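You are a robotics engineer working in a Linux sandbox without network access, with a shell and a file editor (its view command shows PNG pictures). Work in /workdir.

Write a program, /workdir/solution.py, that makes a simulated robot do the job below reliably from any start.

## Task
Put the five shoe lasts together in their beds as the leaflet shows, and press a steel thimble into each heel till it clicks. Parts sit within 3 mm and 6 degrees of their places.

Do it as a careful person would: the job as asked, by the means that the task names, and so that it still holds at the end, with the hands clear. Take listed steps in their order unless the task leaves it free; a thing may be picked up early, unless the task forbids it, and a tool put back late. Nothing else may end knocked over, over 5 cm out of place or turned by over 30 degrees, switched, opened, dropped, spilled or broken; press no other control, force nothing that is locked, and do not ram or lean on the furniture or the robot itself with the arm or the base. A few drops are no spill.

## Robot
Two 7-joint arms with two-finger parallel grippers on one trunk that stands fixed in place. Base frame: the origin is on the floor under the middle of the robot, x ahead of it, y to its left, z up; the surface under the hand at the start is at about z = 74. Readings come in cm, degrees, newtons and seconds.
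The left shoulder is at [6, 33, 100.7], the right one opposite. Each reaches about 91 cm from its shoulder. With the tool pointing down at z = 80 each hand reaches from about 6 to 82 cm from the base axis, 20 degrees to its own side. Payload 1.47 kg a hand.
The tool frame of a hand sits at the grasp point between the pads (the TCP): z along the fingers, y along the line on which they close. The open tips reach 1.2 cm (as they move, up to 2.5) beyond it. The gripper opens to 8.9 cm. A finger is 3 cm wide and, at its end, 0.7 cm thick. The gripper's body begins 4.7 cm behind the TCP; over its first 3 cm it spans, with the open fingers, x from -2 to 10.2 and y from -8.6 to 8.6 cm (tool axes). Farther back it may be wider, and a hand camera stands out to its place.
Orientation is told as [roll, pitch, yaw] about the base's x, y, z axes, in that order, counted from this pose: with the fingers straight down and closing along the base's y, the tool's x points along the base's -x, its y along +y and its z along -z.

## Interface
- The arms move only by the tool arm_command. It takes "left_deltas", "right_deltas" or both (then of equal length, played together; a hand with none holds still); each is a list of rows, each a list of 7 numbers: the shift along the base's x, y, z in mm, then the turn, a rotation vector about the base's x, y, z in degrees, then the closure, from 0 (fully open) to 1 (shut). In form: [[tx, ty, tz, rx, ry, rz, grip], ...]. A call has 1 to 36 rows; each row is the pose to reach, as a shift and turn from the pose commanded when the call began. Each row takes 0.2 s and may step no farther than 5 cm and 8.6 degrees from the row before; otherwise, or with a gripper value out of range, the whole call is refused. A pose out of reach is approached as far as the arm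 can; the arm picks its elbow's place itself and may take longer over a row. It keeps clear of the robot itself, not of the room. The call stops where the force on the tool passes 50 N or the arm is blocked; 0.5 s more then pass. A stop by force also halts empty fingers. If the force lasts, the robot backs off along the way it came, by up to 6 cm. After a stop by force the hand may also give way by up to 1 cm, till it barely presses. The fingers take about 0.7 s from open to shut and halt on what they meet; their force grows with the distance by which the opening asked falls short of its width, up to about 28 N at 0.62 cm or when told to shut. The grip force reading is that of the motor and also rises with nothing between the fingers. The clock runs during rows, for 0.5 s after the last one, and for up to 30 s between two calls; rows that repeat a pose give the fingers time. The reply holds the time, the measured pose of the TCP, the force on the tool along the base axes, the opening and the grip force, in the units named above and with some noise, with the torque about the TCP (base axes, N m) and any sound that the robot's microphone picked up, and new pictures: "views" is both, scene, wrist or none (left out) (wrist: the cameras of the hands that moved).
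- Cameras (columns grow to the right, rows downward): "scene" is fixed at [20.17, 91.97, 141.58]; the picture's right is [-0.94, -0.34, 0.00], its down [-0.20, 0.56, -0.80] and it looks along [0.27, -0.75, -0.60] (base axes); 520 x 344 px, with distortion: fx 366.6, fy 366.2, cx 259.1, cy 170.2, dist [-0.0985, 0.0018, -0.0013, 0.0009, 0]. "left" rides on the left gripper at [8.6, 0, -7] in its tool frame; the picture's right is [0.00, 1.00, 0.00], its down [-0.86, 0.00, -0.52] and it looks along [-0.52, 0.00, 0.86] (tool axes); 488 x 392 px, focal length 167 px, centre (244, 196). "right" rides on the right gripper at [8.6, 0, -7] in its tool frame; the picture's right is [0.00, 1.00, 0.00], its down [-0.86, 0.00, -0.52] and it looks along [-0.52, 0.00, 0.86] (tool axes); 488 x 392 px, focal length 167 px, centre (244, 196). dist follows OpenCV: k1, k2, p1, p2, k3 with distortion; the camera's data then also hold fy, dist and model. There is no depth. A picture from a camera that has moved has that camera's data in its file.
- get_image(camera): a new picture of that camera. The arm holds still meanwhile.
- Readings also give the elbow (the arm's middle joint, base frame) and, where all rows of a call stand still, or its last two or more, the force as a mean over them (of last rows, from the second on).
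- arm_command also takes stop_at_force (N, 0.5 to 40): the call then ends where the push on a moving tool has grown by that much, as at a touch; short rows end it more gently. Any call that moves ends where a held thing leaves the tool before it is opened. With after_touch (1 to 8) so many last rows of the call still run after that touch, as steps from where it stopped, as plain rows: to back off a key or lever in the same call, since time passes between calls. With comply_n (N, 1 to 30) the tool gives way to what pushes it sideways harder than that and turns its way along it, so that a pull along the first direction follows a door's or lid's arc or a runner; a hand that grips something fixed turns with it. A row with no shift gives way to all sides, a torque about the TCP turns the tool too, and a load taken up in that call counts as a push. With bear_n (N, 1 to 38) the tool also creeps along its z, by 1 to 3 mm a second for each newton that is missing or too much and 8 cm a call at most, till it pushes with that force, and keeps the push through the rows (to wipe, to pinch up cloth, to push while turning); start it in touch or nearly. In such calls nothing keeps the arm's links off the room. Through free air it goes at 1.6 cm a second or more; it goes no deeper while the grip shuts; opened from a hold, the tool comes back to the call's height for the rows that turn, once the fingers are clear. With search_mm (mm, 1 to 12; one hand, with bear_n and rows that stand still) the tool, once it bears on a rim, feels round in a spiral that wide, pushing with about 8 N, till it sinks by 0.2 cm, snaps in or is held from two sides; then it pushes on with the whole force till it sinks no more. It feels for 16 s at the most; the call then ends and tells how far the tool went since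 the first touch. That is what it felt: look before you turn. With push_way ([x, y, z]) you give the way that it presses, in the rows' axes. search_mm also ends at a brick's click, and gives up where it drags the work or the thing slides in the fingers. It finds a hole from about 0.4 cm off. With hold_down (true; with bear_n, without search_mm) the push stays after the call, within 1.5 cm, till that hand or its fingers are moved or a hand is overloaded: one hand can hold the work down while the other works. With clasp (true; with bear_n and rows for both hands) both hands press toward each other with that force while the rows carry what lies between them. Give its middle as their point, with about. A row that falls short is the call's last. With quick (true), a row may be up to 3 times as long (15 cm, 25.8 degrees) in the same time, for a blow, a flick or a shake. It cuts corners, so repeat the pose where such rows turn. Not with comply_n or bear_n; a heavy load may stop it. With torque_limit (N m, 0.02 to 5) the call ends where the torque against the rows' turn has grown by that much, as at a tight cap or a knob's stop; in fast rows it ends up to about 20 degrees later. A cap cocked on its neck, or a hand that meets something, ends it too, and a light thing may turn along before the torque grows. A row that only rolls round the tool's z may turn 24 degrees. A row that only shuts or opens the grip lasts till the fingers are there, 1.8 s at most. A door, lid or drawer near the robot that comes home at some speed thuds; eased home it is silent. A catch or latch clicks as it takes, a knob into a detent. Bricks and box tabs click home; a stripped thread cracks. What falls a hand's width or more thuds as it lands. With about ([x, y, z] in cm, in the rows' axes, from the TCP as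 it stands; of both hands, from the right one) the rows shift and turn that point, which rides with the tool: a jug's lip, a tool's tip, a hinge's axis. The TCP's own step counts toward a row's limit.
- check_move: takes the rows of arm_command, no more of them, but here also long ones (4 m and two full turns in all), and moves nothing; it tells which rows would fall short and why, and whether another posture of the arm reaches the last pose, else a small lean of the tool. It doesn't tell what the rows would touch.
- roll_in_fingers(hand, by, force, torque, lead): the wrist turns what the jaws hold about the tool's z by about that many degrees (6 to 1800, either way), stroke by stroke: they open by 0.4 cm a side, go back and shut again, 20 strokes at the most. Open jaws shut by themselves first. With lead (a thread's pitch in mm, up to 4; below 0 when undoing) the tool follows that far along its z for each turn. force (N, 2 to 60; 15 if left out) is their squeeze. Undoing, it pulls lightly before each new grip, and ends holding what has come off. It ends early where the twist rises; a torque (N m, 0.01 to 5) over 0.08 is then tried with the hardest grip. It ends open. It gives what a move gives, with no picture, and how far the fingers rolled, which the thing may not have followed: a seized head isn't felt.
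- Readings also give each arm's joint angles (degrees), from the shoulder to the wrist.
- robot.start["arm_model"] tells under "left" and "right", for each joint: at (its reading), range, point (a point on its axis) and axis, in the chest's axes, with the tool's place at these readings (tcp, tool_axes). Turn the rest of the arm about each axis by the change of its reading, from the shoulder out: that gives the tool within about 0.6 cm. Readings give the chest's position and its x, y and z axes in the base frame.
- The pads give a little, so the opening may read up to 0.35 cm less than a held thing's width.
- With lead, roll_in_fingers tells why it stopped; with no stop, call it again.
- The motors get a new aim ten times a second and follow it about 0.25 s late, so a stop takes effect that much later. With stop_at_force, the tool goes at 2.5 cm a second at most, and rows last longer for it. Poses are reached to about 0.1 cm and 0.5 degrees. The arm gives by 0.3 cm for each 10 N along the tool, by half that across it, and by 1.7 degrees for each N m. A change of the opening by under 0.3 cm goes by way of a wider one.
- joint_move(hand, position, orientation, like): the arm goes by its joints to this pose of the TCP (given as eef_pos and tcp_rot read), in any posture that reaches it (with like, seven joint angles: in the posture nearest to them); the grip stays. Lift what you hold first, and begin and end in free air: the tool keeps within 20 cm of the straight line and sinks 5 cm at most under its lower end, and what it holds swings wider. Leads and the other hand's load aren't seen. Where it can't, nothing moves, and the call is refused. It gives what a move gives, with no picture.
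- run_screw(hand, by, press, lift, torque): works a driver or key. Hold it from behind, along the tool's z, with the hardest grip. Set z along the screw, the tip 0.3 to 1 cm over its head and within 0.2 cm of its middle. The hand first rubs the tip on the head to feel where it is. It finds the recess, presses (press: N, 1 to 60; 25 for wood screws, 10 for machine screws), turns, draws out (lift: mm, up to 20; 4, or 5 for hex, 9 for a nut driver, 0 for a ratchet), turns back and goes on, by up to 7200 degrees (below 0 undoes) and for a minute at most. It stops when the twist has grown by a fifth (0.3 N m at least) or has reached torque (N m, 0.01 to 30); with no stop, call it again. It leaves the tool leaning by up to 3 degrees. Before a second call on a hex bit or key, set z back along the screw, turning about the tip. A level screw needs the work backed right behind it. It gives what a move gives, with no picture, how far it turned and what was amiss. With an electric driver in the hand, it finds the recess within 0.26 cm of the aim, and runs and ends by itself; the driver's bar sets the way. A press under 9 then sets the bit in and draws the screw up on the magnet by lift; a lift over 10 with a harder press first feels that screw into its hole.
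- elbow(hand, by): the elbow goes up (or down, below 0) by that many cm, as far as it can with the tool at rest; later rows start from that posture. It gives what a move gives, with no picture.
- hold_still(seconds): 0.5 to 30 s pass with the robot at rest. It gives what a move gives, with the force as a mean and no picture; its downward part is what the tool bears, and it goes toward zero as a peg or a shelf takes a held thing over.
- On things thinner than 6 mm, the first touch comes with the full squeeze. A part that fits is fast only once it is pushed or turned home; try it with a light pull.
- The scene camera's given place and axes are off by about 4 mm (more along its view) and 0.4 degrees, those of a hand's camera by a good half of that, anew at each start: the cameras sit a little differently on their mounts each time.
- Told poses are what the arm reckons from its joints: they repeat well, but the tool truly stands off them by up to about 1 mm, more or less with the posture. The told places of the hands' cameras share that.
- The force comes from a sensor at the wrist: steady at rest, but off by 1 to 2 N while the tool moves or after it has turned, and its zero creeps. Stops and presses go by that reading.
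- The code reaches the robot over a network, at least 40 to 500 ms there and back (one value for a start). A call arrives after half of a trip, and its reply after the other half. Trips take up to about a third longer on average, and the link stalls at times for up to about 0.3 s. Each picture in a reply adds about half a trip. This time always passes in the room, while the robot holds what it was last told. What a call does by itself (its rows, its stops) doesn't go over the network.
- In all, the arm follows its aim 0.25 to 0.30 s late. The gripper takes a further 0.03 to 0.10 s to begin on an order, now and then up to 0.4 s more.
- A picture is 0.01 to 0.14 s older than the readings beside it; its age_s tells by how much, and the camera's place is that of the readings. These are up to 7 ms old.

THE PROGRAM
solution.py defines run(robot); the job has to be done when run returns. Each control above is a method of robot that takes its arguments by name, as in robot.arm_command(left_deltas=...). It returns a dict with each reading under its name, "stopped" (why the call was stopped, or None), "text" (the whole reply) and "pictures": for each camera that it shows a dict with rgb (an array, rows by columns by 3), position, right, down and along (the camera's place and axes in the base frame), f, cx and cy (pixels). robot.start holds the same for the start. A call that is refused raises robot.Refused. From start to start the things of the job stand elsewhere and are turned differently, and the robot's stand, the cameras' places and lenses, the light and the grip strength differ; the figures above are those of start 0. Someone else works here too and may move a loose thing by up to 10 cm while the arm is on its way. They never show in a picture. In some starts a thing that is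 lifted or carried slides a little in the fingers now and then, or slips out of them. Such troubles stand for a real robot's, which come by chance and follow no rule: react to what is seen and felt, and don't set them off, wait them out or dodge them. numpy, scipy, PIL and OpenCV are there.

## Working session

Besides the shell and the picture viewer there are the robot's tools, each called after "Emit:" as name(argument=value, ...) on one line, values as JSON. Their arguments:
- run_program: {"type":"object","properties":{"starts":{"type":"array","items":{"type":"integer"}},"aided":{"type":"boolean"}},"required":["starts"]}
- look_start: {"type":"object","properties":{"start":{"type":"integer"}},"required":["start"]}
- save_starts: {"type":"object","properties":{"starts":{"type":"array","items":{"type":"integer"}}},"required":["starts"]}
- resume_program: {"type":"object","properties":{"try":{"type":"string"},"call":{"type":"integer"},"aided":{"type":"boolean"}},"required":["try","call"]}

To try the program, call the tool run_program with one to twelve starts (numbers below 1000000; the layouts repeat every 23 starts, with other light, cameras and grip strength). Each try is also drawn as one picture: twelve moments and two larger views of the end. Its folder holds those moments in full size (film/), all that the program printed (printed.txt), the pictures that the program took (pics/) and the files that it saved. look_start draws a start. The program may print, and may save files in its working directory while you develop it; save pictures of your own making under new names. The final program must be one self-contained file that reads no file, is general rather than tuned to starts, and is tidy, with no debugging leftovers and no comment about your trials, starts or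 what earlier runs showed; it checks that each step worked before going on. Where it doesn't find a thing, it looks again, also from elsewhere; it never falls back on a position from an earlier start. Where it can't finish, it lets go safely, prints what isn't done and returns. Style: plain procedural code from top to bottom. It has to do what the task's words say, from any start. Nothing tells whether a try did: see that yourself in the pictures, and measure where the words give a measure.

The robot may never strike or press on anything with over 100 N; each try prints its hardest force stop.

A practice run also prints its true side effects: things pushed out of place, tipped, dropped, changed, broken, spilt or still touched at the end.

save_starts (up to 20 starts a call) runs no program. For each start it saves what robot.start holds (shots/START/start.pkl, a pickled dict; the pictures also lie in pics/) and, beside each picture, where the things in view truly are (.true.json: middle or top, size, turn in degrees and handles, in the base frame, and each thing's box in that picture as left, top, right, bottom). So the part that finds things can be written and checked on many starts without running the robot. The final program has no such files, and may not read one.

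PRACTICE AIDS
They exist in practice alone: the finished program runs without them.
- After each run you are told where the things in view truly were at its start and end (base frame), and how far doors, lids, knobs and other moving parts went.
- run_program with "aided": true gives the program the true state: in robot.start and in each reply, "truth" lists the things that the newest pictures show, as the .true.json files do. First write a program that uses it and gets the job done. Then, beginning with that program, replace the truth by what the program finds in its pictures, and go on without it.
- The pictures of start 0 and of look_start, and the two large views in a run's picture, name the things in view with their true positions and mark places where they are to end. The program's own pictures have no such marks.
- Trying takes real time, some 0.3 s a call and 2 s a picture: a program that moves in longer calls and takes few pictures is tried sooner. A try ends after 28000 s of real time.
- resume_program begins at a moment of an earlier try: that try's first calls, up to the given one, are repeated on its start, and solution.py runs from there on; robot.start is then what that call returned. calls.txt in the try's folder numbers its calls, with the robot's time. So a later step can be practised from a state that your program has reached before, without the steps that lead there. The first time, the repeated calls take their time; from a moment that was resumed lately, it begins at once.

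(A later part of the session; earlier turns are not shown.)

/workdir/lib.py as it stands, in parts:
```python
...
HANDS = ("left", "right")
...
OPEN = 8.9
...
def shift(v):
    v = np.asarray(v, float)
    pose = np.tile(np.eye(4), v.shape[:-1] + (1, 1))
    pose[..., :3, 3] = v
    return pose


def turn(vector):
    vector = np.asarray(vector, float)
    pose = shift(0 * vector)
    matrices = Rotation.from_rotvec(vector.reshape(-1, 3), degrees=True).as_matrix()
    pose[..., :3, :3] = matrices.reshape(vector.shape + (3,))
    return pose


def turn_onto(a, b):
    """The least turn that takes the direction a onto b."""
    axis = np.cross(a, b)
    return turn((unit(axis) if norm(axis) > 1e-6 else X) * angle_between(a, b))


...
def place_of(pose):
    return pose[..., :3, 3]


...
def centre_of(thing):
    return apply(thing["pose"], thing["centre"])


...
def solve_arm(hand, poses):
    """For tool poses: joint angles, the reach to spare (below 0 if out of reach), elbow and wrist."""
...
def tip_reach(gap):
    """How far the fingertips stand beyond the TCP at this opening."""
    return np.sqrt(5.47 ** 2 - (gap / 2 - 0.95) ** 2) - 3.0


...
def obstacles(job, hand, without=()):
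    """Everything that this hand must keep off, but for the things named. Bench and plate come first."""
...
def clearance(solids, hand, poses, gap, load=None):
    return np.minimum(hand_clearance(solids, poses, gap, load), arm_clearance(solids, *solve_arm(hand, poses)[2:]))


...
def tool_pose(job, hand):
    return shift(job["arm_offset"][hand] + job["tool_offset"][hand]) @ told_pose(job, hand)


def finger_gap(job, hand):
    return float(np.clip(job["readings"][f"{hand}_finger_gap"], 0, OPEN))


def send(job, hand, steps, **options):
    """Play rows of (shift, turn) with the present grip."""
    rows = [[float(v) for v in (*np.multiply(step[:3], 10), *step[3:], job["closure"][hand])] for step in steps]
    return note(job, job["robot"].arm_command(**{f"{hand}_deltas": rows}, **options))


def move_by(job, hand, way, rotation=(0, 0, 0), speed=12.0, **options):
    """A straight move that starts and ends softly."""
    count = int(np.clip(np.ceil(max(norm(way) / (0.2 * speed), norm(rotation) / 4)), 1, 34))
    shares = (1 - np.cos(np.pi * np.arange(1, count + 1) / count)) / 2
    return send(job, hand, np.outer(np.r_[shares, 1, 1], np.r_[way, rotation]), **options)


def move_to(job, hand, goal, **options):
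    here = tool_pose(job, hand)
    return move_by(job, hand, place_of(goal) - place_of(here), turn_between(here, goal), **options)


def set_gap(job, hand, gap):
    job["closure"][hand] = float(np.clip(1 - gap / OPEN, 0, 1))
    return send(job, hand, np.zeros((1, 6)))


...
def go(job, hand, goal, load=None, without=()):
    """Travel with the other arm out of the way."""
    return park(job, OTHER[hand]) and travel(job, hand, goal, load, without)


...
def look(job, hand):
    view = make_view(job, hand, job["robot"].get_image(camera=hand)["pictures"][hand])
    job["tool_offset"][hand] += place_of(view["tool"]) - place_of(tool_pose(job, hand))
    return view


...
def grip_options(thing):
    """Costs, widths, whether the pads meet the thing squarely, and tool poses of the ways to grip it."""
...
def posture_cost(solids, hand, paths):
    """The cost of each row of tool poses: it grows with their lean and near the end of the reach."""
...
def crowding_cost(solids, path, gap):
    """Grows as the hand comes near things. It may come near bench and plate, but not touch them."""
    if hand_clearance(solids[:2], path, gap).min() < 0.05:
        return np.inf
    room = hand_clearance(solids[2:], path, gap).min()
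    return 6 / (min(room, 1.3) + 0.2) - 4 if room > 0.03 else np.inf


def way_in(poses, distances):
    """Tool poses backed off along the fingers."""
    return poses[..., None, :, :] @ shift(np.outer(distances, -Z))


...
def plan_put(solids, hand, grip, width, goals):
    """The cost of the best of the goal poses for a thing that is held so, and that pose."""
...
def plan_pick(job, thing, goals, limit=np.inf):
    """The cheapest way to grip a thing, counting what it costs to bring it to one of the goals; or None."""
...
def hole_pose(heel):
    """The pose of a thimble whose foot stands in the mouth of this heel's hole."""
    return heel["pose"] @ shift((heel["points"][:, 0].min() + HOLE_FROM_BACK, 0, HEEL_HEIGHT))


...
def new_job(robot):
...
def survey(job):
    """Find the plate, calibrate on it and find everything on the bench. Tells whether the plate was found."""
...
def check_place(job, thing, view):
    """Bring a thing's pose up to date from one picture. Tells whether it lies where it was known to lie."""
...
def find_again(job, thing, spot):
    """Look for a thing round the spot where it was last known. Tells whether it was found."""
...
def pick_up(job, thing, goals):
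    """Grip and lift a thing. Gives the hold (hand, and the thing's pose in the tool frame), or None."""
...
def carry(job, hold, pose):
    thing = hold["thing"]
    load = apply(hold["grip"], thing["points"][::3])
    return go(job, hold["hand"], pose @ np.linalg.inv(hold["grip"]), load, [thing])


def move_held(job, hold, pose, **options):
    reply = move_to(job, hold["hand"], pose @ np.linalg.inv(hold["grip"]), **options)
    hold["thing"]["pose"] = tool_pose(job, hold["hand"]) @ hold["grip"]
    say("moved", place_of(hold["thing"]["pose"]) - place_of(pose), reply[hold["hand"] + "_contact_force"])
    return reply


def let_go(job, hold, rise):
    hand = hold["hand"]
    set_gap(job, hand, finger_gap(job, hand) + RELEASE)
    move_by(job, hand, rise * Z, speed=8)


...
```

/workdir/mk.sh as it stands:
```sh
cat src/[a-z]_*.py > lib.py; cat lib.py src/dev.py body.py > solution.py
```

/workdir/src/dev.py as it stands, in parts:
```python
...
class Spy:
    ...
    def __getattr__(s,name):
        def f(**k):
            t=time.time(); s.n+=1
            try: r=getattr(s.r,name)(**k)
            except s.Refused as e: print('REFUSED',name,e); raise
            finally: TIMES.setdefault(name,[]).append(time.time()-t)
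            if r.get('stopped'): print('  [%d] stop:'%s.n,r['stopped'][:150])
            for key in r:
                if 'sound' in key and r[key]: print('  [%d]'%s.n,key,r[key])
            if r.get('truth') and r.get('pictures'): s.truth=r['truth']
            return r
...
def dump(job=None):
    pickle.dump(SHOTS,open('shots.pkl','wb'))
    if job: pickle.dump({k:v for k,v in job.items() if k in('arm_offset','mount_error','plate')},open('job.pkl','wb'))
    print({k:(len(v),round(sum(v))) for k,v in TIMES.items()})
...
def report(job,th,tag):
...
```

View /workdir/v/a.png

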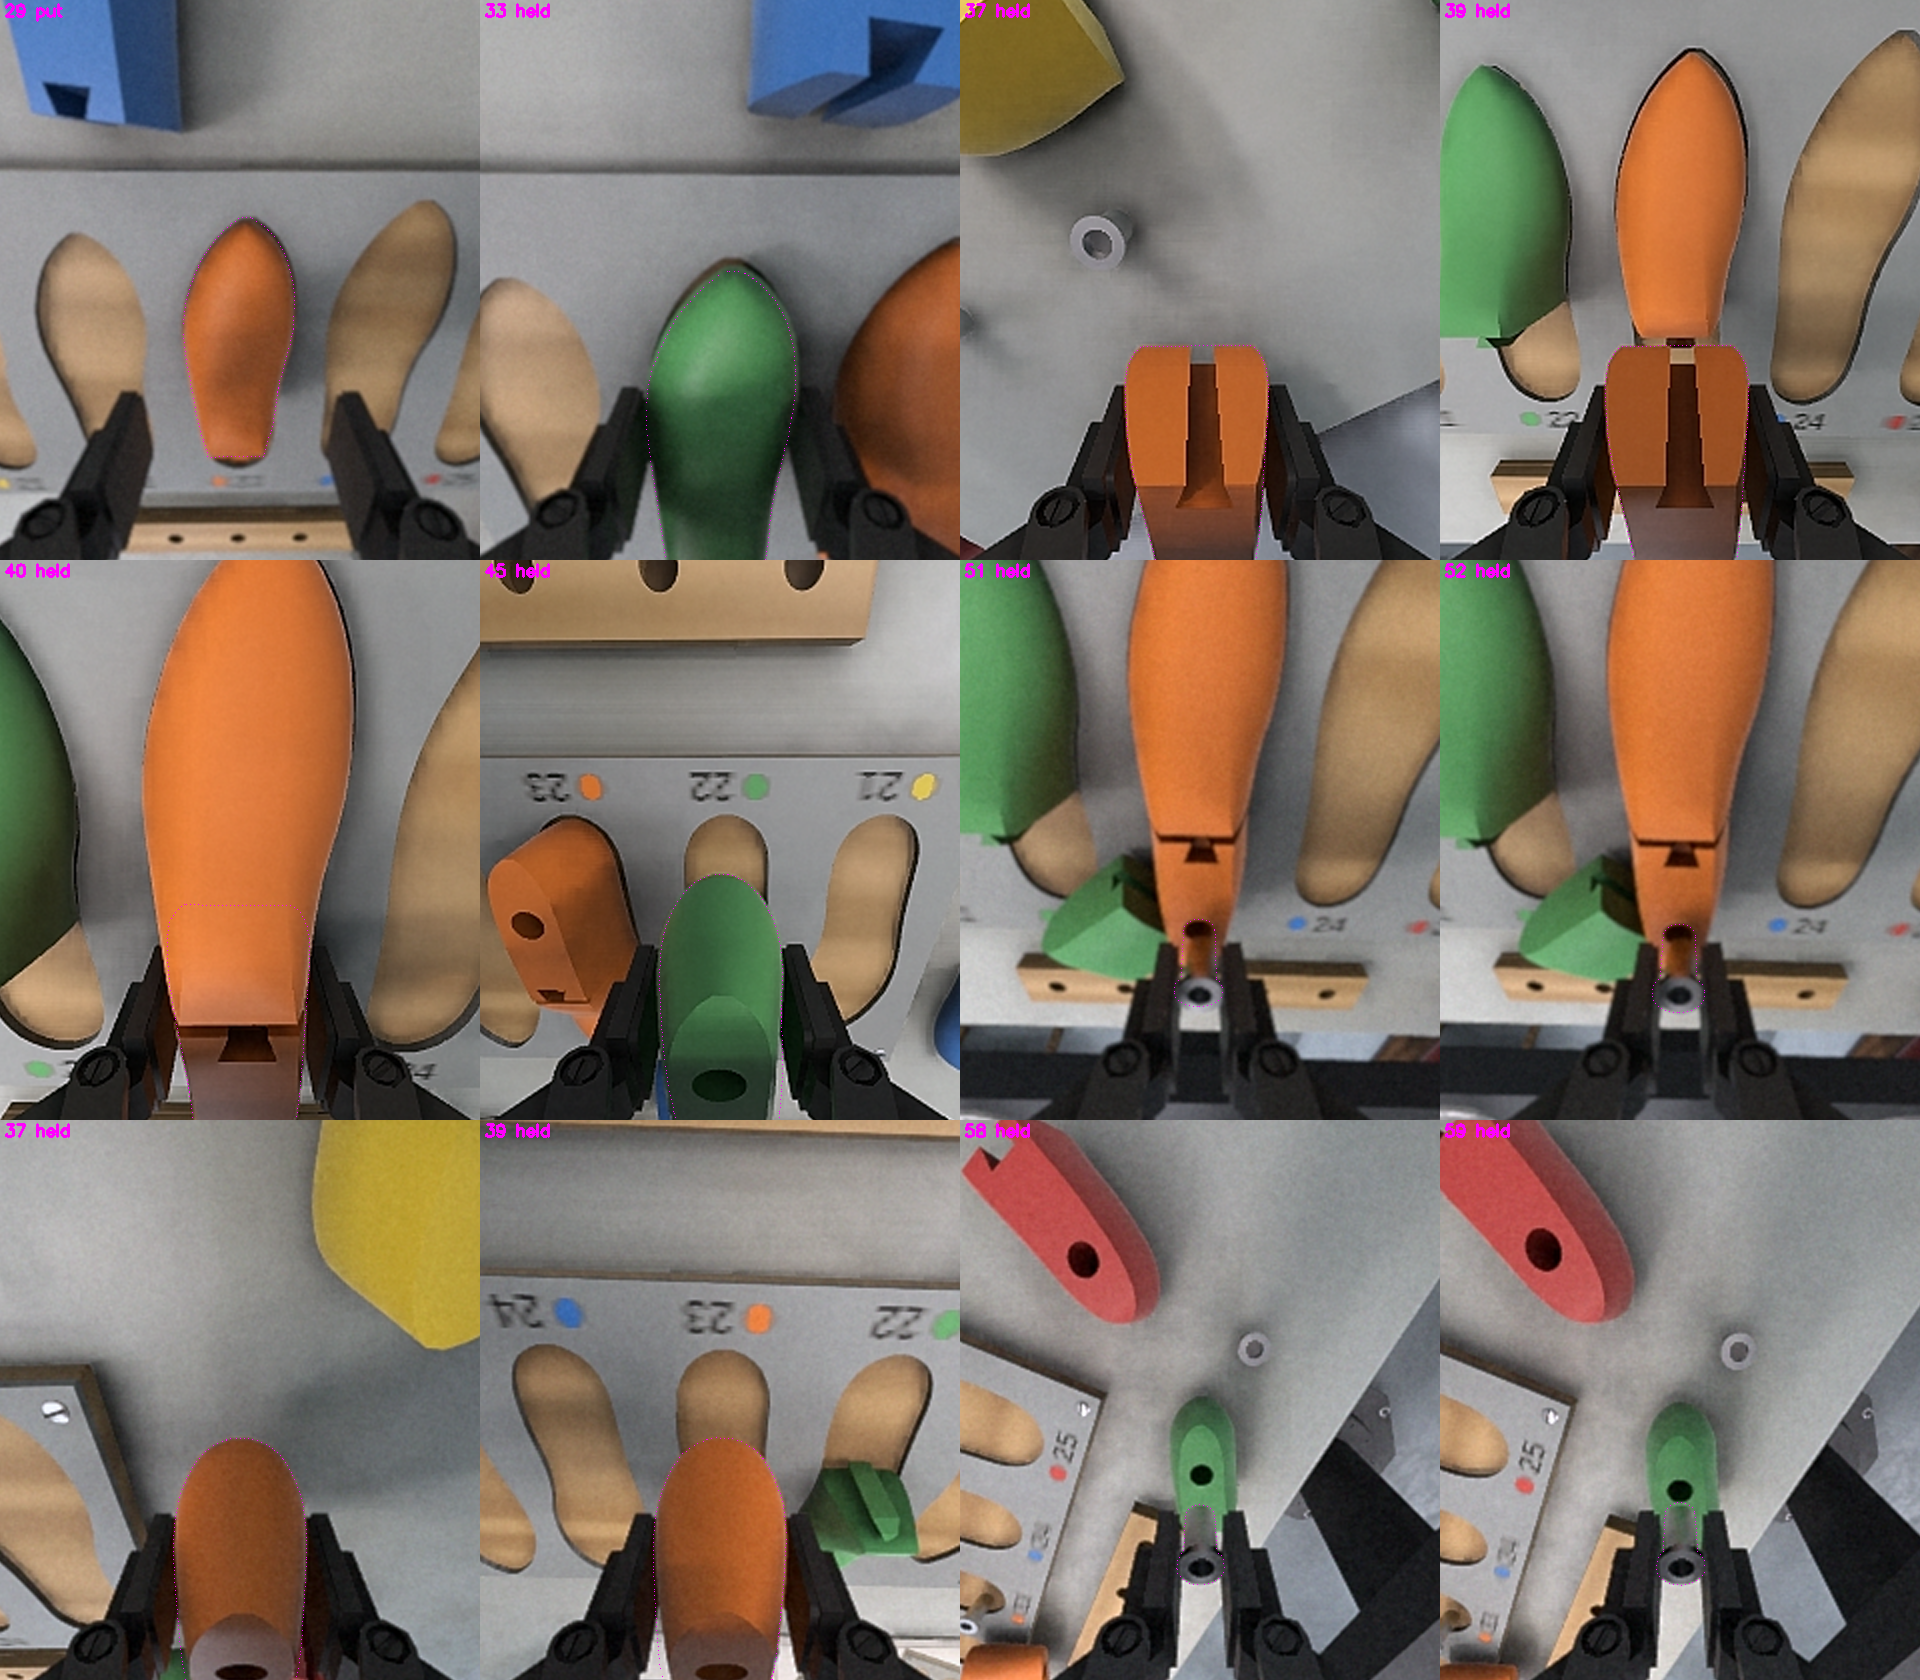

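```bash
cd /workdir && cat > body.py <<'E'
def run(robot):
    job=new_job(Spy(robot));job['tag']='sweep'
    try:
        print(survey(job));T=job['things']
        par=int(place_of(T[0]['pose'])[0]*100)
        for i,th in enumerate(T[:10]):
            costs,widths,square,poses=grip_options(th);hand=HANDS[i//5];solids=obstacles(job,hand,[th])
            paths=way_in(poses,(0,1,2,3.5,5,7))
            c=costs+posture_cost(solids,hand,paths[:,::5])+100*~square+6*((poses[:,:3,0]@th['pose'][:3,0]>0)==bool((i+par)%2))
            ok=[j for j in np.argsort(c)[:12] if c[j]<14 and crowding_cost(solids,paths[j],min(widths[j]+2,OPEN))<6]
            if not ok: continue
            j=ok[0];P=poses[j];op=min(widths[j]+2,OPEN);set_gap(job,hand,op)
            if not go(job,hand,P@shift(-7*Z)): continue
            if not check_place(job,th,look(job,hand)): print('MOVED',th['name']);report(job,th,'moved');find_again(job,th,centre_of(th));continue
            report(job,th,'A')
            for o in ((-5,5,-7),(-5,-5,-7),(-9,0,-7)):
                Q=P@shift(o)
                if solve_arm(hand,Q)[1]>.5 and clearance(obstacles(job,hand),hand,Q[None],op)[0]>1: move_to(job,hand,Q);look(job,hand);report(job,th,'A')
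            move_to(job,hand,P@shift(-7*Z))
            if not move_to(job,hand,P,stop_at_force=6)['stopped']:
                look(job,hand);report(job,th,'A0')
                set_gap(job,hand,0);print('gap',finger_gap(job,hand),widths[j]);look(job,hand);report(job,th,'B')
                move_by(job,hand,2*Z,speed=6);look(job,hand);report(job,th,'C')
                move_to(job,hand,P,stop_at_force=6,speed=2);set_gap(job,hand,op)
            move_to(job,hand,P@shift(-7*Z));check_place(job,th,look(job,hand));report(job,th,'D')
        for n,(th,heel) in enumerate(zip(T[10:],T[5:10])):
            goals=hole_pose(heel)@shift(-1.0*Z)@turn(np.outer(range(0,360,15),Z))
            p=plan_pick(job,th,goals,16)
            if not p: continue
            hold=pick_up(job,th,goals)
            if not hold: continue
            hand=hold['hand'];look(job,hand);th['pose']=tool_pose(job,hand)@hold['grip'];report(job,th,'T')
            cost,goal=plan_put(obstacles(job,hand,[th]),hand,hold['grip'],1.6,goals);rel=np.linalg.inv(hole_pose(heel))@goal@shift(Z)
            carry(job,hold,goal@shift(4*Z));check_place(job,heel,look(job,hand));th['pose']=tool_pose(job,hand)@hold['grip'];report(job,th,'T')
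            hole=hole_pose(heel)@rel;ty=tool_pose(job,hand)[:3,(n+par)%2]
            for off in (.25,.15,.08,0):
                g=shift(off*ty)@hole
                move_held(job,hold,g@shift(.3*Z));look(job,hand);report(job,th,'T')
                r=send(job,hand,np.outer(np.r_[np.arange(.08,1.2,.08),1.2,1.2],np.r_[-Z,0,0,0]),stop_at_force=3)
                th['pose']=tool_pose(job,hand)@hold['grip'];print('OFF',off,'xy'[(n+par)%2],place_of(th['pose'])-place_of(hole),r[hand+'_contact_force'])
                look(job,hand);report(job,th,'T')
                if not r['stopped']: break
                move_by(job,hand,.5*Z)
            let_go(job,hold,2.5);look(job,hand);report(job,th,'released')
            set_gap(job,hand,0);P=tool_pose(job,hand);P[:3,:3]=(turn_onto(P[:3,2],-Z)@P)[:3,:3];P[:3,3]=place_of(hole)+4.7*Z;move_to(job,hand,P)
            for f in (4,10,16,24,36):
                r=send(job,hand,np.outer(np.arange(1,31)*(.1 if f==4 else .07),np.r_[-Z,0,0,0]),stop_at_force=f)
                print(f,place_of(tool_pose(job,hand))-place_of(hole)-tip_reach(0)*Z,r[hand+'_contact_force'])
                if 'click' in r['text']: print(r['text'],list(r))
            move_by(job,hand,5*Z);look(job,hand);th['pose']=hole@shift(-2.6*Z);report(job,th,'pressed')
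    finally: dump(job)
E
sed -i "s/r\['stopped'\]\[:150\]/r['stopped'][:90]/" src/dev.py; sh mk.sh; python -c "import solution"
```

```text
(no output)
```

Emit:
run_program(starts=[10,13,17,7], aided=true)

```text
start 10: the program ran to its end; ended at 581 s after 382 calls; force stops 0; side effects: none; picture: runs/009_start10/film.png
truly, at the start (base frame, cm): yellow last forepart middle [73.3, 38.5, 76.7], turned -91.0 degrees; yellow last heel middle [53.4, -23.9, 76.8], turned -100.0 degrees; green last forepart middle [49.6, 29.2, 76.7], turned -116.0 degrees; green last heel middle [71.9, -14.2, 76.8], turned -87.0 degrees; orange last forepart middle [60.8, 52.9, 76.7], turned -83.0 degrees; orange last heel middle [75.0, -28.7, 76.8], turned -119.0 degrees; blue last forepart middle [61.5, 29.3, 76.7], turned 166.0 degrees; blue last heel middle [40.2, -25.9, 76.8], turned -4.0 degrees; red last forepart middle [43.9, 38.6, 76.7], turned -86.0 degrees; red last heel middle [57.4, -35.5, 76.8], turned 102.0 degrees; steel thimble middle [73.3, 18.6, 75.4], turned 13.0 degrees; steel thimble middle [36.9, 6.8, 75.4], turned 165.0 degrees; steel thimble middle [36.2, 25.4, 75.4], turned 173.0 degrees; steel thimble middle [38.2, -18.4, 75.4], turned -172.0 degrees; steel thimble middle [45.4, -28.0, 75.4], turned 110.0 degrees; thimble block middle [42.5, 3.0, 74.8], turned -90.0 degrees
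truly, at the end (base frame, cm): yellow last forepart middle [73.2, 38.5, 76.7], turned -90.0 degrees; yellow last heel middle [53.8, -23.9, 76.8], turned -101.0 degrees; green last forepart middle [49.7, 29.2, 76.7], turned -115.0 degrees; green last heel middle [72.9, -15.0, 76.8], turned -87.0 degrees; orange last forepart middle [60.8, 52.9, 76.7], turned -83.0 degrees; orange last heel middle [75.6, -28.8, 76.8], turned -119.0 degrees; blue last forepart middle [61.6, 29.3, 76.7], turned 167.0 degrees; blue last heel middle [40.6, -25.8, 76.8], turned -4.0 degrees; red last forepart middle [44.0, 38.5, 76.7], turned -86.0 degrees; red last heel middle [57.9, -35.4, 76.8], turned 100.0 degrees; steel thimble middle [72.4, -15.2, 78.5], turned -55.0 degrees; steel thimble middle [58.8, -35.1, 78.5], turned -95.0 degrees; steel thimble middle [53.4, -23.9, 78.5], turned 94.0 degrees; thimble block middle [42.5, 3.0, 74.8], turned -90.0 degrees
.8, 'width': 1.6, 'square': 'True', 'direct': 'True'} [ 0.  0. -1.] [ 0.5  -0.87  0.  ]
check thimble 0.49 [-0.04 -0.01  0.  ]
   [349] shot 126 hover thimble est-true [0.02 0.02 0.  ] yaw 0.0/-82 tilt 0.0/0 [38.2, -18.4, 75.4]
gap 1.55 28.4 [0.0, 0.1, 0.2]
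   [353] shot 127 T thimble est-true [ 0.03  0.01 -0.04] yaw 0.0/-82 tilt 0.0/0 [38.2, -18.4, 78.5]
check red heel 0.67 [-0.04  0.03  0.  ]
   [356] shot 128 T thimble est-true [-0.07 -0.04 -0.01] yaw 70.6/-11 tilt 0.0/0 [58.4, -35.1, 84.0]
moved [-0.02 -0.01  0.01] [0.0, -0.2, -0.2]
   [358] shot 129 T thimble est-true [-0.1  -0.13  0.01] yaw 70.1/-11 tilt 0.0/0 [58.6, -35.0, 81.3]
  [359] stop: stopped in row 8 (right hand): the force on the tool changed by as much as was asked; the 
OFF 0.25 x [ 0.28  0.03 -0.04] [0.1, 0.1, 0.5]
   [360] shot 130 T thimble est-true [-0.04 -0.13 -0.04] yaw 70.1/-11 tilt 0.0/0 [58.6, -35.0, 81.0]
moved [-0.04 -0.02  0.01] [0.1, 0.0, -0.1]
   [363] shot 131 T thimble est-true [-0.02 -0.05 -0.09] yaw 70.1/-11 tilt 0.0/0 [58.4, -35.1, 81.4]
  [364] stop: stopped in row 8 (right hand): the force on the tool changed by as much as was asked; the 
OFF 0.15 x [ 0.18 -0.01 -0.04] [0.0, -0.1, 0.5]
   [365] shot 132 T thimble est-true [-0.04 -0.07 -0.04] yaw 70.1/-11 tilt 0.0/0 [58.5, -35.1, 81.0]
moved [-0.01 -0.01 -0.06] [-0.2, 0.0, -0.3]
   [368] shot 133 T thimble est-true [-0.06 -0.06 -0.06] yaw 70.1/-11 tilt 0.0/0 [58.4, -35.1, 81.3]
OFF 0.08 x [ 0.05  0.03 -0.98] [0.1, -0.1, -0.2]
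   [370] shot 134 T thimble est-true [-0.07 -0.03  0.02] yaw 70.1/-11 tilt 0.0/0 [58.4, -35.1, 80.0]
   [373] shot 135 released thimble est-true [-0.07 -0.03  1.42] yaw 70.1/-5 tilt 0.0/0 [58.4, -35.1, 78.6]
  [376] stop: stopped in row 23 (right hand): the force on the tool changed by as much as was asked; the
4 [-0.   -0.05  0.43] [0.0, 0.0, 0.7]
  [377] stop: stopped in row 11 (right hand): the force on the tool changed by as much as was asked; the
10 [ 0.04 -0.03  0.43] [-0.2, 0.0, 0.8]
  [378] stop: stopped in row 15 (right hand): the force on the tool changed by as much as was asked; the
16 [-0.01 -0.03  0.43] [-0.3, 0.1, 1.4]
  [379] stop: stopped in row 22 (right hand): the force on the tool changed by as much as was asked; the
24 [ 0.33 -0.04  0.42] [-1.4, -0.3, 3.7]
36 [ 0.81 -0.06  0.37] [-8.8, 0.6, 34.3]
   [382] shot 136 pressed thimble est-true [-0.52 -0.06 -0.1 ] yaw 70.1/-5 tilt 0.0/0 [58.8, -35.1, 78.5]
{'joint_move': (35, 73), 'arm_command': (212, 407), 'get_image': (135, 106)}

start 13: the program ran to its end; ended at 657 s after 441 calls; force stops 0; side effects: none; picture: runs/009_start13/film.png
truly, at the start (base frame, cm): yellow last forepart middle [62.2, 31.1, 76.7], turned 85.0 degrees; yellow last heel middle [47.6, -33.4, 76.8], turned -165.0 degrees; green last forepart middle [41.3, 17.7, 76.7], turned 121.0 degrees; green last heel middle [80.3, -38.0, 76.8], turned -74.0 degrees; orange last forepart middle [51.1, 31.8, 76.7], turned 171.0 degrees; orange last heel middle [69.6, -26.4, 76.8], turned -113.0 degrees; blue last forepart middle [77.1, 25.9, 76.7], turned 35.0 degrees; blue last heel middle [42.3, -21.0, 76.8], turned 63.0 degrees; red last forepart middle [38.3, 31.4, 76.7], turned 48.0 degrees; red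 last heel middle [59.2, -29.1, 76.8], turned -76.0 degrees; steel thimble middle [60.4, 21.9, 75.4], turned -79.0 degrees; steel thimble middle [70.1, -5.3, 75.4], turned -137.0 degrees; steel thimble middle [69.2, 10.8, 75.4], turned -147.0 degrees; steel thimble middle [41.5, -27.2, 75.4], turned -173.0 degrees; steel thimble middle [38.0, 8.9, 75.4], turned -12.0 degrees; thimble block middle [42.5, -2.0, 74.8], turned -90.0 degrees
truly, at the end (base frame, cm): yellow last forepart middle [62.2, 31.2, 76.7], turned 86.0 degrees; yellow last heel middle [46.9, -33.5, 76.8], turned -168.0 degrees; green last forepart middle [41.0, 17.9, 76.7], turned 114.0 degrees; green last heel middle [81.3, -38.1, 76.8], turned -75.0 degrees; orange last forepart middle [51.2, 31.9, 76.7], turned 172.0 degrees; orange last heel middle [69.8, -26.2, 76.8], turned -115.0 degrees; blue last forepart middle [77.0, 25.8, 76.7], turned 36.0 degrees; blue last heel middle [42.8, -20.7, 76.8], turned 62.0 degrees; red last forepart middle [38.4, 31.3, 76.7], turned 49.0 degrees; red last heel middle [59.7, -29.1, 76.8], turned -75.0 degrees; steel thimble middle [43.6, -21.0, 78.5], turned 108.0 degrees; steel thimble middle [71.0, -26.3, 80.3], turned 82.0 degrees; steel thimble middle [58.8, -29.5, 78.5], turned -26.0 degrees; steel thimble middle [80.8, -38.4, 78.5], turned -24.0 degrees; thimble block middle [42.5, -2.0, 74.8], turned -90.0 degrees; leaflet middle [91.9, -3.3, 87.3], turned -89.0 degrees
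opening': 4.8, 'width': 1.6, 'square': 'True', 'direct': 'True'} [ 0.  0. -1.] [-0.5  -0.87  0.  ]
check thimble 0.77 [-0.02 -0.1   0.  ]
   [409] shot 150 hover thimble est-true [-0.01 -0.17  0.  ] yaw 0.0/-83 tilt 0.0/0 [41.5, -27.2, 75.4]
gap 1.56 28.0 [-0.2, -0.1, 0.2]
   [413] shot 151 T thimble est-true [-0.02 -0.17 -0.03] yaw 0.0/-83 tilt 0.0/1 [41.5, -27.2, 78.4]
check red heel 0.82 [ 0.  0. -0.]
   [415] shot 152 T thimble est-true [ 0.07 -0.1  -0.01] yaw 134.2/51 tilt 0.2/1 [58.3, -29.4, 84.0]
moved [ 0.01  0.02 -0.01] [-0.3, 0.3, 0.0]
   [417] shot 153 T thimble est-true [ 0.07 -0.07 -0.01] yaw 134.2/51 tilt 0.1/1 [58.4, -29.6, 81.3]
  [418] stop: stopped in row 8 (right hand): the force on the tool changed by as much as was asked; the 
OFF 0.25 y [ 0.08 -0.19 -0.01] [0.1, 0.0, 0.6]
   [419] shot 154 T thimble est-true [-0.03 -0.03 -0.01] yaw 134.2/51 tilt 0.0/1 [58.5, -29.6, 81.0]
moved [ 0.01 -0.04 -0.  ] [0.1, 0.0, -0.1]
   [422] shot 155 T thimble est-true [ 0.04 -0.03 -0.  ] yaw 134.2/51 tilt 0.1/1 [58.4, -29.6, 81.3]
  [423] stop: stopped in row 7 (right hand): the force on the tool changed by as much as was asked; the 
OFF 0.15 y [ 0.09 -0.17 -0.05] [0.0, -0.1, 0.2]
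   [424] shot 156 T thimble est-true [-0.01 -0.01 -0.04] yaw 134.2/51 tilt 0.0/1 [58.5, -29.6, 81.0]
moved [-0.   -0.02 -0.06] [0.0, 0.0, -0.1]
   [427] shot 157 T thimble est-true [ 0.02 -0.04 -0.05] yaw 134.7/52 tilt 0.1/1 [58.4, -29.5, 81.3]
OFF 0.08 y [-0.02 -0.07 -0.9 ] [0.0, 0.1, 0.0]
   [429] shot 158 T thimble est-true [-0.03 -0.02  0.01] yaw 134.7/52 tilt 0.1/1 [58.4, -29.5, 80.1]
   [432] shot 159 released thimble est-true [-0.03 -0.02  1.51] yaw 134.7/64 tilt 0.1/0 [58.4, -29.5, 78.6]
  [435] stop: stopped in row 23 (right hand): the force on the tool changed by as much as was asked; the
4 [0.01 0.02 0.41] [0.6, 0.1, 0.6]
  [436] stop: stopped in row 10 (right hand): the force on the tool changed by as much as was asked; the
10 [0.03 0.02 0.41] [-0.3, 0.0, 0.9]
  [437] stop: stopped in row 15 (right hand): the force on the tool changed by as much as was asked; the
16 [ 0.12 -0.01  0.42] [-0.2, 0.2, 2.5]
  [438] stop: stopped in row 23 (right hand): the force on the tool changed by as much as was asked; the
24 [ 0.38 -0.    0.41] [-0.8, -0.2, 2.1]
36 [0.95 0.06 0.37] [-9.1, -0.7, 32.9]
   [441] shot 160 pressed thimble est-true [-0.41  0.06 -0.1 ] yaw 134.3/64 tilt 0.0/0 [58.8, -29.5, 78.5]
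{'joint_move': (33, 74), 'arm_command': (249, 460), 'get_image': (159, 131)}

start 17: the program ran to its end; ended at 730 s after 434 calls; force stops 0; side effects: none; picture: runs/009_start17/film.png
truly, at the start (base frame, cm): yellow last forepart middle [45.0, 30.8, 76.7], turned 161.0 degrees; yellow last heel middle [63.5, -39.6, 76.8], turned 91.0 degrees; green last forepart middle [55.9, 27.6, 76.7], turned 8.0 degrees; green last heel middle [60.2, -25.9, 76.8], turned -148.0 degrees; orange last forepart middle [53.5, 43.5, 76.7], turned 103.0 degrees; orange last heel middle [73.9, -31.7, 76.8], turned -50.0 degrees; blue last forepart middle [65.1, 27.0, 76.7], turned 160.0 degrees; blue last heel middle [46.6, -21.0, 76.8], turned -159.0 degrees; red last forepart middle [77.4, 39.2, 76.7], turned -135.0 degrees; red last heel middle [46.4, -35.6, 76.8], turned -43.0 degrees; steel thimble middle [74.4, -1.4, 75.4], turned 12.0 degrees; steel thimble middle [49.8, 15.1, 75.4], turned 64.0 degrees; steel thimble middle [78.3, -12.6, 75.4], turned -40.0 degrees; steel thimble middle [42.0, -14.0, 75.4], turned -19.0 degrees; steel thimble middle [77.2, -7.0, 75.4], turned -8.0 degrees; thimble block middle [47.5, -2.0, 74.8], turned -90.0 degrees
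truly, at the end (base frame, cm): yellow last forepart middle [45.0, 30.7, 76.7], turned 161.0 degrees; yellow last heel middle [64.1, -39.7, 76.8], turned 89.0 degrees; green last forepart middle [55.9, 27.6, 76.7], turned 9.0 degrees; green last heel middle [60.7, -25.7, 76.8], turned -149.0 degrees; orange last forepart middle [53.6, 43.5, 76.7], turned 103.0 degrees; orange last heel middle [74.4, -31.8, 76.8], turned -51.0 degrees; blue last forepart middle [65.1, 27.0, 76.7], turned 160.0 degrees; blue last heel middle [47.8, -20.6, 76.8], turned -159.0 degrees; red last forepart middle [77.4, 39.2, 76.7], turned -135.0 degrees; red last heel middle [45.7, -35.2, 76.8], turned -45.0 degrees; steel thimble middle [43.3, -41.9, 74.7], turned 106.0 degrees; steel thimble middle [73.9, -32.3, 78.5], turned 24.0 degrees; steel thimble middle [47.4, -19.9, 78.5], turned 102.0 degrees; steel thimble middle [64.4, -39.6, 78.5], turned -165.0 degrees; thimble block middle [47.5, -2.0, 74.8], turned -90.0 degrees
36.4, 84.0]
moved [ 0.04  0.03 -0.02] [-0.1, 0.3, -0.3]
   [404] shot 149 T thimble est-true [0.04 0.04 0.03] yaw 58.6/161 tilt 0.3/0 [45.5, -36.5, 81.2]
  [405] stop: stopped in row 5 (right hand): the force on the tool changed by as much as was asked; the 
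OFF 0.25 x [-0.12 -0.12  0.03] [0.3, -0.1, 0.3]
   [406] shot 150 T thimble est-true [0.05 0.05 0.06] yaw 58.6/161 tilt 0.3/0 [45.5, -36.5, 81.0]
moved [ 0.06  0.04 -0.02] [0.2, 0.0, -0.2]
   [409] shot 151 T thimble est-true [0.04 0.   0.06] yaw 59.1/161 tilt 0.2/0 [45.6, -36.4, 81.2]
  [410] stop: stopped in row 5 (right hand): the force on the tool changed by as much as was asked; the 
OFF 0.15 x [-0.08 -0.07 -0.04] [0.0, 0.2, 0.1]
   [411] shot 152 T thimble est-true [-0.   -0.01 -0.01] yaw 59.1/161 tilt 0.2/0 [45.6, -36.4, 81.0]
moved [-0.02  0.01  0.02] [0.2, 0.1, -0.2]
   [414] shot 153 T thimble est-true [0.   0.02 0.03] yaw 59.1/161 tilt 0.2/0 [45.6, -36.4, 81.3]
  [415] stop: stopped in row 6 (right hand): the force on the tool changed by as much as was asked; the 
OFF 0.08 x [-0.05 -0.07  0.  ] [-0.1, 0.1, 0.3]
   [416] shot 154 T thimble est-true [0.03 0.09 0.04] yaw 59.1/161 tilt 0.2/1 [45.6, -36.5, 81.0]
moved [-0.07  0.    0.04] [-0.1, -0.1, -0.2]
   [419] shot 155 T thimble est-true [0.01 0.08 0.08] yaw 58.6/161 tilt 0.3/0 [45.6, -36.4, 81.3]
  [420] stop: stopped in row 6 (right hand): the force on the tool changed by as much as was asked; the 
OFF 0 x [-0.1   0.02 -0.01] [0.3, -0.2, 0.2]
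   [421] shot 156 T thimble est-true [-0.02  0.09  0.02] yaw 58.6/161 tilt 0.3/0 [45.6, -36.4, 81.0]
   [425] shot 157 released thimble est-true [-1.12 -0.31  0.82] yaw 58.6/-158 tilt 0.3/81 [46.7, -36.0, 80.2]
  [428] stop: stopped in row 13 (right hand): the force on the tool changed by as much as was asked; the
4 [ 0.04 -0.03  1.38] [-0.1, 0.1, 0.6]
  [429] stop: stopped in row 10 (right hand): the force on the tool changed by as much as was asked; the
10 [ 0.05 -0.01  1.36] [-0.4, 0.4, 1.9]
  [430] stop: stopped in row 14 (right hand): the force on the tool changed by as much as was asked; the
16 [ 0.08 -0.09  1.35] [-0.5, 0.1, 1.9]
  [431] stop: stopped in row 20 (right hand): the force on the tool changed by as much as was asked; the
24 [ 0.27 -0.05  1.34] [-1.3, -0.2, 2.8]
36 [ 1.18 -0.4   1.19] [-4.1, -5.4, 35.7]
   [434] shot 158 pressed thimble est-true [2.38 5.57 3.73] yaw 58.9/-164 tilt 0.0/85 [43.3, -41.9, 74.7]
{'joint_move': (33, 77), 'arm_command': (244, 487), 'get_image': (157, 149)}

start 7: the program ran to its end; ended at 652 s after 414 calls; force stops 0; side effects: none; picture: runs/009_start7/film.png
truly, at the start (base frame, cm): yellow last forepart middle [72.6, 46.0, 76.7], turned 15.0 degrees; yellow last heel middle [72.3, -11.5, 76.8], turned 180.0 degrees; green last forepart middle [42.9, 30.7, 76.7], turned -138.0 degrees; green last heel middle [68.3, -23.9, 76.8], turned 75.0 degrees; orange last forepart middle [42.6, 44.5, 76.7], turned -121.0 degrees; orange last heel middle [73.6, 2.2, 76.8], turned -69.0 degrees; blue last forepart middle [56.1, 33.6, 76.7], turned -86.0 degrees; blue last heel middle [42.1, -17.5, 76.8], turned -5.0 degrees; red last forepart middle [56.2, 46.8, 76.7], turned -83.0 degrees; red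 last heel middle [53.2, -29.4, 76.8], turned 146.0 degrees; steel thimble middle [74.6, 28.3, 75.4], turned -135.0 degrees; steel thimble middle [37.6, 11.0, 75.4], turned 39.0 degrees; steel thimble middle [44.3, -10.2, 75.4], turned 0.0 degrees; steel thimble middle [40.4, -7.4, 75.4], turned 175.0 degrees; steel thimble middle [65.5, -14.5, 75.4], turned -158.0 degrees; thimble block middle [42.5, 8.0, 74.8], turned -90.0 degrees
truly, at the end (base frame, cm): yellow last forepart middle [72.6, 45.9, 76.7], turned 16.0 degrees; yellow last heel middle [72.7, -11.2, 76.8], turned 180.0 degrees; green last forepart middle [43.1, 30.5, 76.7], turned -136.0 degrees; green last heel middle [68.8, -23.8, 76.8], turned 74.0 degrees; orange last forepart middle [42.7, 44.5, 76.7], turned -121.0 degrees; orange last heel middle [74.5, 1.5, 76.8], turned -69.0 degrees; blue last forepart middle [56.1, 33.6, 76.7], turned -86.0 degrees; blue last heel middle [42.3, -17.8, 76.8], turned -6.0 degrees; red last forepart middle [56.2, 46.9, 76.7], turned -83.0 degrees; red last heel middle [54.3, -29.3, 76.8], turned 146.0 degrees; steel thimble middle [42.3, -18.6, 78.5], turned -141.0 degrees; steel thimble middle [54.7, -28.5, 78.5], turned -74.0 degrees; steel thimble middle [69.3, -23.8, 78.5], turned 34.0 degrees; thimble block middle [42.5, 8.0, 74.8], turned -90.0 degrees
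k thimble 0.67 [0.   0.01 0.  ]
   [382] shot 140 hover thimble est-true [-0.02  0.02  0.  ] yaw 0.0/129 tilt 0.0/0 [37.6, 11.0, 75.4]
gap 1.55 27.2 [-0.3, 0.2, 0.2]
   [386] shot 141 T thimble est-true [-0.1   0.06  0.  ] yaw 0.0/129 tilt 0.0/1 [37.7, 11.0, 78.4]
check red heel 0.73 [0.05 0.1  0.  ]
   [388] shot 142 T thimble est-true [-0.05  0.08 -0.02] yaw -123.8/8 tilt 0.0/1 [53.6, -28.7, 84.0]
moved [ 0.05  0.04 -0.02] [-0.7, 0.3, 0.7]
   [390] shot 143 T thimble est-true [ 0.06  0.09 -0.01] yaw -124.5/7 tilt 0.1/1 [53.8, -28.7, 81.3]
  [391] stop: stopped in row 8 (right hand): the force on the tool changed by as much as was asked; the 
OFF 0.25 y [ 0.23 -0.17 -0.03] [-0.1, -0.1, 0.5]
   [392] shot 144 T thimble est-true [ 0.03  0.02 -0.02] yaw -124.5/7 tilt 0.1/1 [53.8, -28.7, 81.0]
moved [-0.01  0.02 -0.08] [-0.2, -0.3, -0.3]
   [395] shot 145 T thimble est-true [ 0.01  0.03 -0.06] yaw -124.5/7 tilt 0.1/1 [53.7, -28.6, 81.3]
  [396] stop: stopped in row 10 (right hand): the force on the tool changed by as much as was asked; the
OFF 0.15 y [ 0.15 -0.04 -0.17] [-0.1, 0.1, 0.2]
   [397] shot 146 T thimble est-true [ 0.04  0.05 -0.06] yaw -124.5/7 tilt 0.1/1 [53.7, -28.6, 80.9]
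moved [-0.03 -0.06 -0.06] [0.1, -0.1, -0.2]
   [400] shot 147 T thimble est-true [-0.07 -0.02 -0.05] yaw -124.4/7 tilt 0.2/1 [53.7, -28.6, 81.3]
OFF 0.08 y [ 0.12 -0.06 -0.91] [0.0, 0.0, -0.1]
   [402] shot 148 T thimble est-true [ 0.01  0.03 -0.  ] yaw -124.5/7 tilt 0.2/1 [53.7, -28.6, 80.1]
   [405] shot 149 released thimble est-true [0.11 0.03 1.5 ] yaw -124.5/17 tilt 0.2/0 [53.6, -28.6, 78.6]
  [408] stop: stopped in row 22 (right hand): the force on the tool changed by as much as was asked; the
4 [-0.01  0.01  0.46] [0.0, 0.0, 0.1]
  [409] stop: stopped in row 10 (right hand): the force on the tool changed by as much as was asked; the
10 [0.08 0.01 0.47] [-0.7, -0.5, 1.0]
  [410] stop: stopped in row 14 (right hand): the force on the tool changed by as much as was asked; the
16 [0.09 0.01 0.47] [-1.1, 0.4, 2.0]
  [411] stop: stopped in row 21 (right hand): the force on the tool changed by as much as was asked; the
24 [0.32 0.05 0.46] [-1.0, -0.4, 2.1]
  [412] stop: stopped in row 30 (right hand): the force on the tool changed by as much as was asked; the
36 [0.91 0.09 0.47] [-0.9, 0.0, 3.7]
   [414] shot 150 pressed thimble est-true [-1.1  -0.01 -0.09] yaw -124.4/16 tilt 0.0/0 [54.7, -28.5, 78.5]
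{'joint_move': (34, 77), 'arm_command': (231, 465), 'get_image': (149, 120)}
```

```bash
cd /workdir; for s in 10 13 17 7; do echo == $s; grep -E "^OFF|^36 |^4 |click|sound|MOVED|moved .* est|released|Refus|REFUS" runs/009_start$s/printed.txt | cut -c1-400 | awk '/^OFF/{printf "%s%s %s %s %s %s | ", $2,$3,$4,$5,$6,$7; next} /released/{print ""; next} {print}'; done; grep -h "^gap" runs/009_start1[03]/printed.txt | cut -c1-16 | tr '\n' ';'
```

```text
== 10
0.25x [ 0.22 -0.09 -0.02] | 0.15x [0.21 0.03 0.03] [0.3, | 0.08x [ 0.09 -0.03 -0.88] | 
4 [-0.04 -0.03  0.45] [-0.1, 0.1, 0.7]
36 [0.84 0.18 0.37] [-8.7, -1.6, 36.3]
0.25y [-0.18 -0.13 -0.82] [0.1, | 
4 [-0.46  0.26  0.74] [-0.1, 0.2, 0.4]
36 [ 0.16 -0.19  0.53] [-0.5, 0.2, 2.8]
0.25x [ 0.24 -0.17 0.01] | 0.15x [ 0.21 -0.12 0.03] | 0.08x [-0.01 -0.06 -0.91] [0.0, | 
4 [0.03 0.06 0.46] [0.2, 0.0, 0.2]
36 [0.95 0.04 0.39] [-4.8, -0.4, 25.6]
0.25y [ 0.22 -0.07 -0.04] | 0.15y [ 0.16 -0.01 -0.02] | 0.08y [ 0.05 0.04 -0.82] | 
4 [0.05 0.   0.45] [0.4, 0.1, 0.4]
36 [0.26 0.01 0.44] [-1.5, -0.5, 3.1]
0.25x [ 0.28 0.03 -0.04] | 0.15x [ 0.18 -0.01 -0.04] | 0.08x [ 0.05 0.03 -0.98] | 
4 [-0.   -0.05  0.43] [0.0, 0.0, 0.7]
36 [ 0.81 -0.06  0.37] [-8.8, 0.6, 34.3]
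== 13
0.25y [-0.18 0.01 -0.02] [0.1, | 0.15y [-0.08 -0.07 -0. ] | 0.08y [-0.02 0.03 -0.04] [0.1, | 0y [-0.06 -0.04 -0.01] [0.1, | 
4 [0.06 0.02 1.36] [0.1, 0.0, 0.7]
36 [0.92 0.2  0.51] [-0.2, 0.5, 3.8]
0.25x [ 0.26 0.06 -0.06] | 0.15x [ 0.09 -0.03 -0.13] | 0.08x [ 0.13 -0.02 -0.16] | 0x [-0.02 -0.01 -0.94] [-0.2, | 
4 [-0.21  0.02  0.43] [0.1, 0.0, 0.6]
36 [ 0.51 -0.04  0.43] [-0.3, 0.3, 1.9]
0.25y [-0.1 -0.18 0.03] [0.1, | 0.15y [-0.03 -0.15 -0.03] [0.3, | 0.08y [-0.03 -0.08 -0.03] [0.3, | 0y [ 0.02 0.05 -0.05] | 
4 [ 0.04 -0.01  1.35] [0.2, 0.0, 0.6]
36 [1.28 0.26 1.2 ] [-7.0, -1.0, 26.3]
0.25x [-0.23 0.21 0.02] [0.1, | 0.15x [-0.19 0.06 0.06] [0.1, | 0.08x [-0.04 0.09 -0.86] [0.1, | 
4 [-0.01 -0.01  0.44] [0.2, 0.1, 0.6]
36 [0.32 0.1  0.43] [-1.0, -0.6, 3.5]
0.25y [ 0.08 -0.19 -0.01] | 0.15y [ 0.09 -0.17 -0.05] | 0.08y [-0.02 -0.07 -0.9 ] | 
4 [0.01 0.02 0.41] [0.6, 0.1, 0.6]
36 [0.95 0.06 0.37] [-9.1, -0.7, 32.9]
== 17
0.25x [ 0.28 0.02 -0.06] | 0.15x [ 0.17 -0.06 -0.02] | 0.08x [ 0.02 -0.03 -0.94] | 
4 [0.06 0.   0.44] [0.0, -0.1, 0.1]
36 [ 0.95 -0.18  0.36] [-8.5, 1.0, 30.4]
0.25y [ 0.25 0.09 -0.03] | 0.15y [ 0.13 0.07 -0.92] | 
4 [0.   0.02 0.43] [-0.1, -0.2, 0.0]
36 [0.89 0.16 0.36] [-6.9, -1.2, 32.1]
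0.25x [0.21 0.19 0.22] [0.1, | 0.15x [0.13 0.04 0.2 ] | 0.08x [0.13 0.14 0.18] [0.3, | 0x [-0.04 0.07 -0.95] [0.1, | 
4 [ 0.07 -0.03  0.4 ] [-0.2, 0.0, 0.2]
36 [ 0.76 -0.03  0.35] [-6.4, -0.2, 26.3]
0.25y [-0.21 -0.1 -0.03] [0.2, | 0.15y [-0.09 -0.16 -0.01] [0.2, | 0.08y [ 0.02 0.05 -0.92] | 
4 [0.07 0.05 0.43] [-0.3, -0.1, 0.6]
36 [0.97 0.37 0.42] [-1.3, -0.6, 3.8]
0.25x [-0.12 -0.12 0.03] [0.3, | 0.15x [-0.08 -0.07 -0.04] [0.0, | 0.08x [-0.05 -0.07 0. ] | 0x [-0.1 0.02 -0.01] [0.3, | 
4 [ 0.04 -0.03  1.38] [-0.1, 0.1, 0.6]
36 [ 1.18 -0.4   1.19] [-4.1, -5.4, 35.7]
== 7
0.25y [0.27 0. 0.02] [-0.5, | 0.15y [ 0.14 0.04 -0.17] | 0.08y [ 0.01 -0.03 -1.01] | 
4 [ 0.01 -0.02  0.48] [-0.1, 0.0, 0.0]
36 [0.72 0.21 0.43] [-6.5, -2.2, 24.4]
0.25x [ 0.29 -0.06 0.06] | 0.15x [ 0.12 -0.05 -0.09] | 0.08x [ 0.04 -0.07 -0.93] | 
4 [ 0.06 -0.01  0.49] [0.1, -0.2, 0.2]
36 [0.79 0.07 0.44] [-7.8, -0.7, 28.5]
0.25y [-0.12 -0.24 -0.97] [-0.1, | 
4 [-0.25  0.07  0.39] [-0.2, 0.2, 0.6]
36 [ 0.45 -0.32  0.37] [-1.7, 0.7, 5.2]
0.25x [-0.03 0.21 -0.07] [0.0, | 0.15x [-0.02 0.12 -0.96] [0.3, | 
4 [0.06 0.05 0.38] [0.1, 0.1, -0.2]
36 [ 0.54 -0.71  0.32] [-4.7, 5.9, 28.4]
0.25y [ 0.23 -0.17 -0.03] | 0.15y [ 0.15 -0.04 -0.17] | 0.08y [ 0.12 -0.06 -0.91] | 
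4 [-0.01  0.01  0.46] [0.0, 0.0, 0.1]
36 [0.91 0.09 0.47] [-0.9, 0.0, 3.7]
gap 5.12 5.01591;gap 5.28 5.15795;gap 5.52 5.44203;gap 5.68 5.58408;gap 5.92 5.90562;gap 4.4 4.15;gap 4.52 4.26122;gap 4.61 4.37244;gap 1.55 28.1 [0;gap 1.55 27.8 [-;gap 1.53 27.9 [-;gap 1.6 27.6 [-0;gap 1.55 28.4 [0;gap 5.08 5.01591;gap 5.24 5.15795;gap 5.36 5.3;gap 5.45 5.44203;gap 5.68 5.58408;gap 4.16 3.92756;gap 4.21 4.03878;gap 4.39 4.15;gap 4.53 4.26122;gap 4.65 4.37244;gap 1.56 27.8 [-;gap 1.56 28.1 [0;gap 1.61 28.2 [-;gap 1.61 27.8 [-;gap 1.56 28.0 [-;
```

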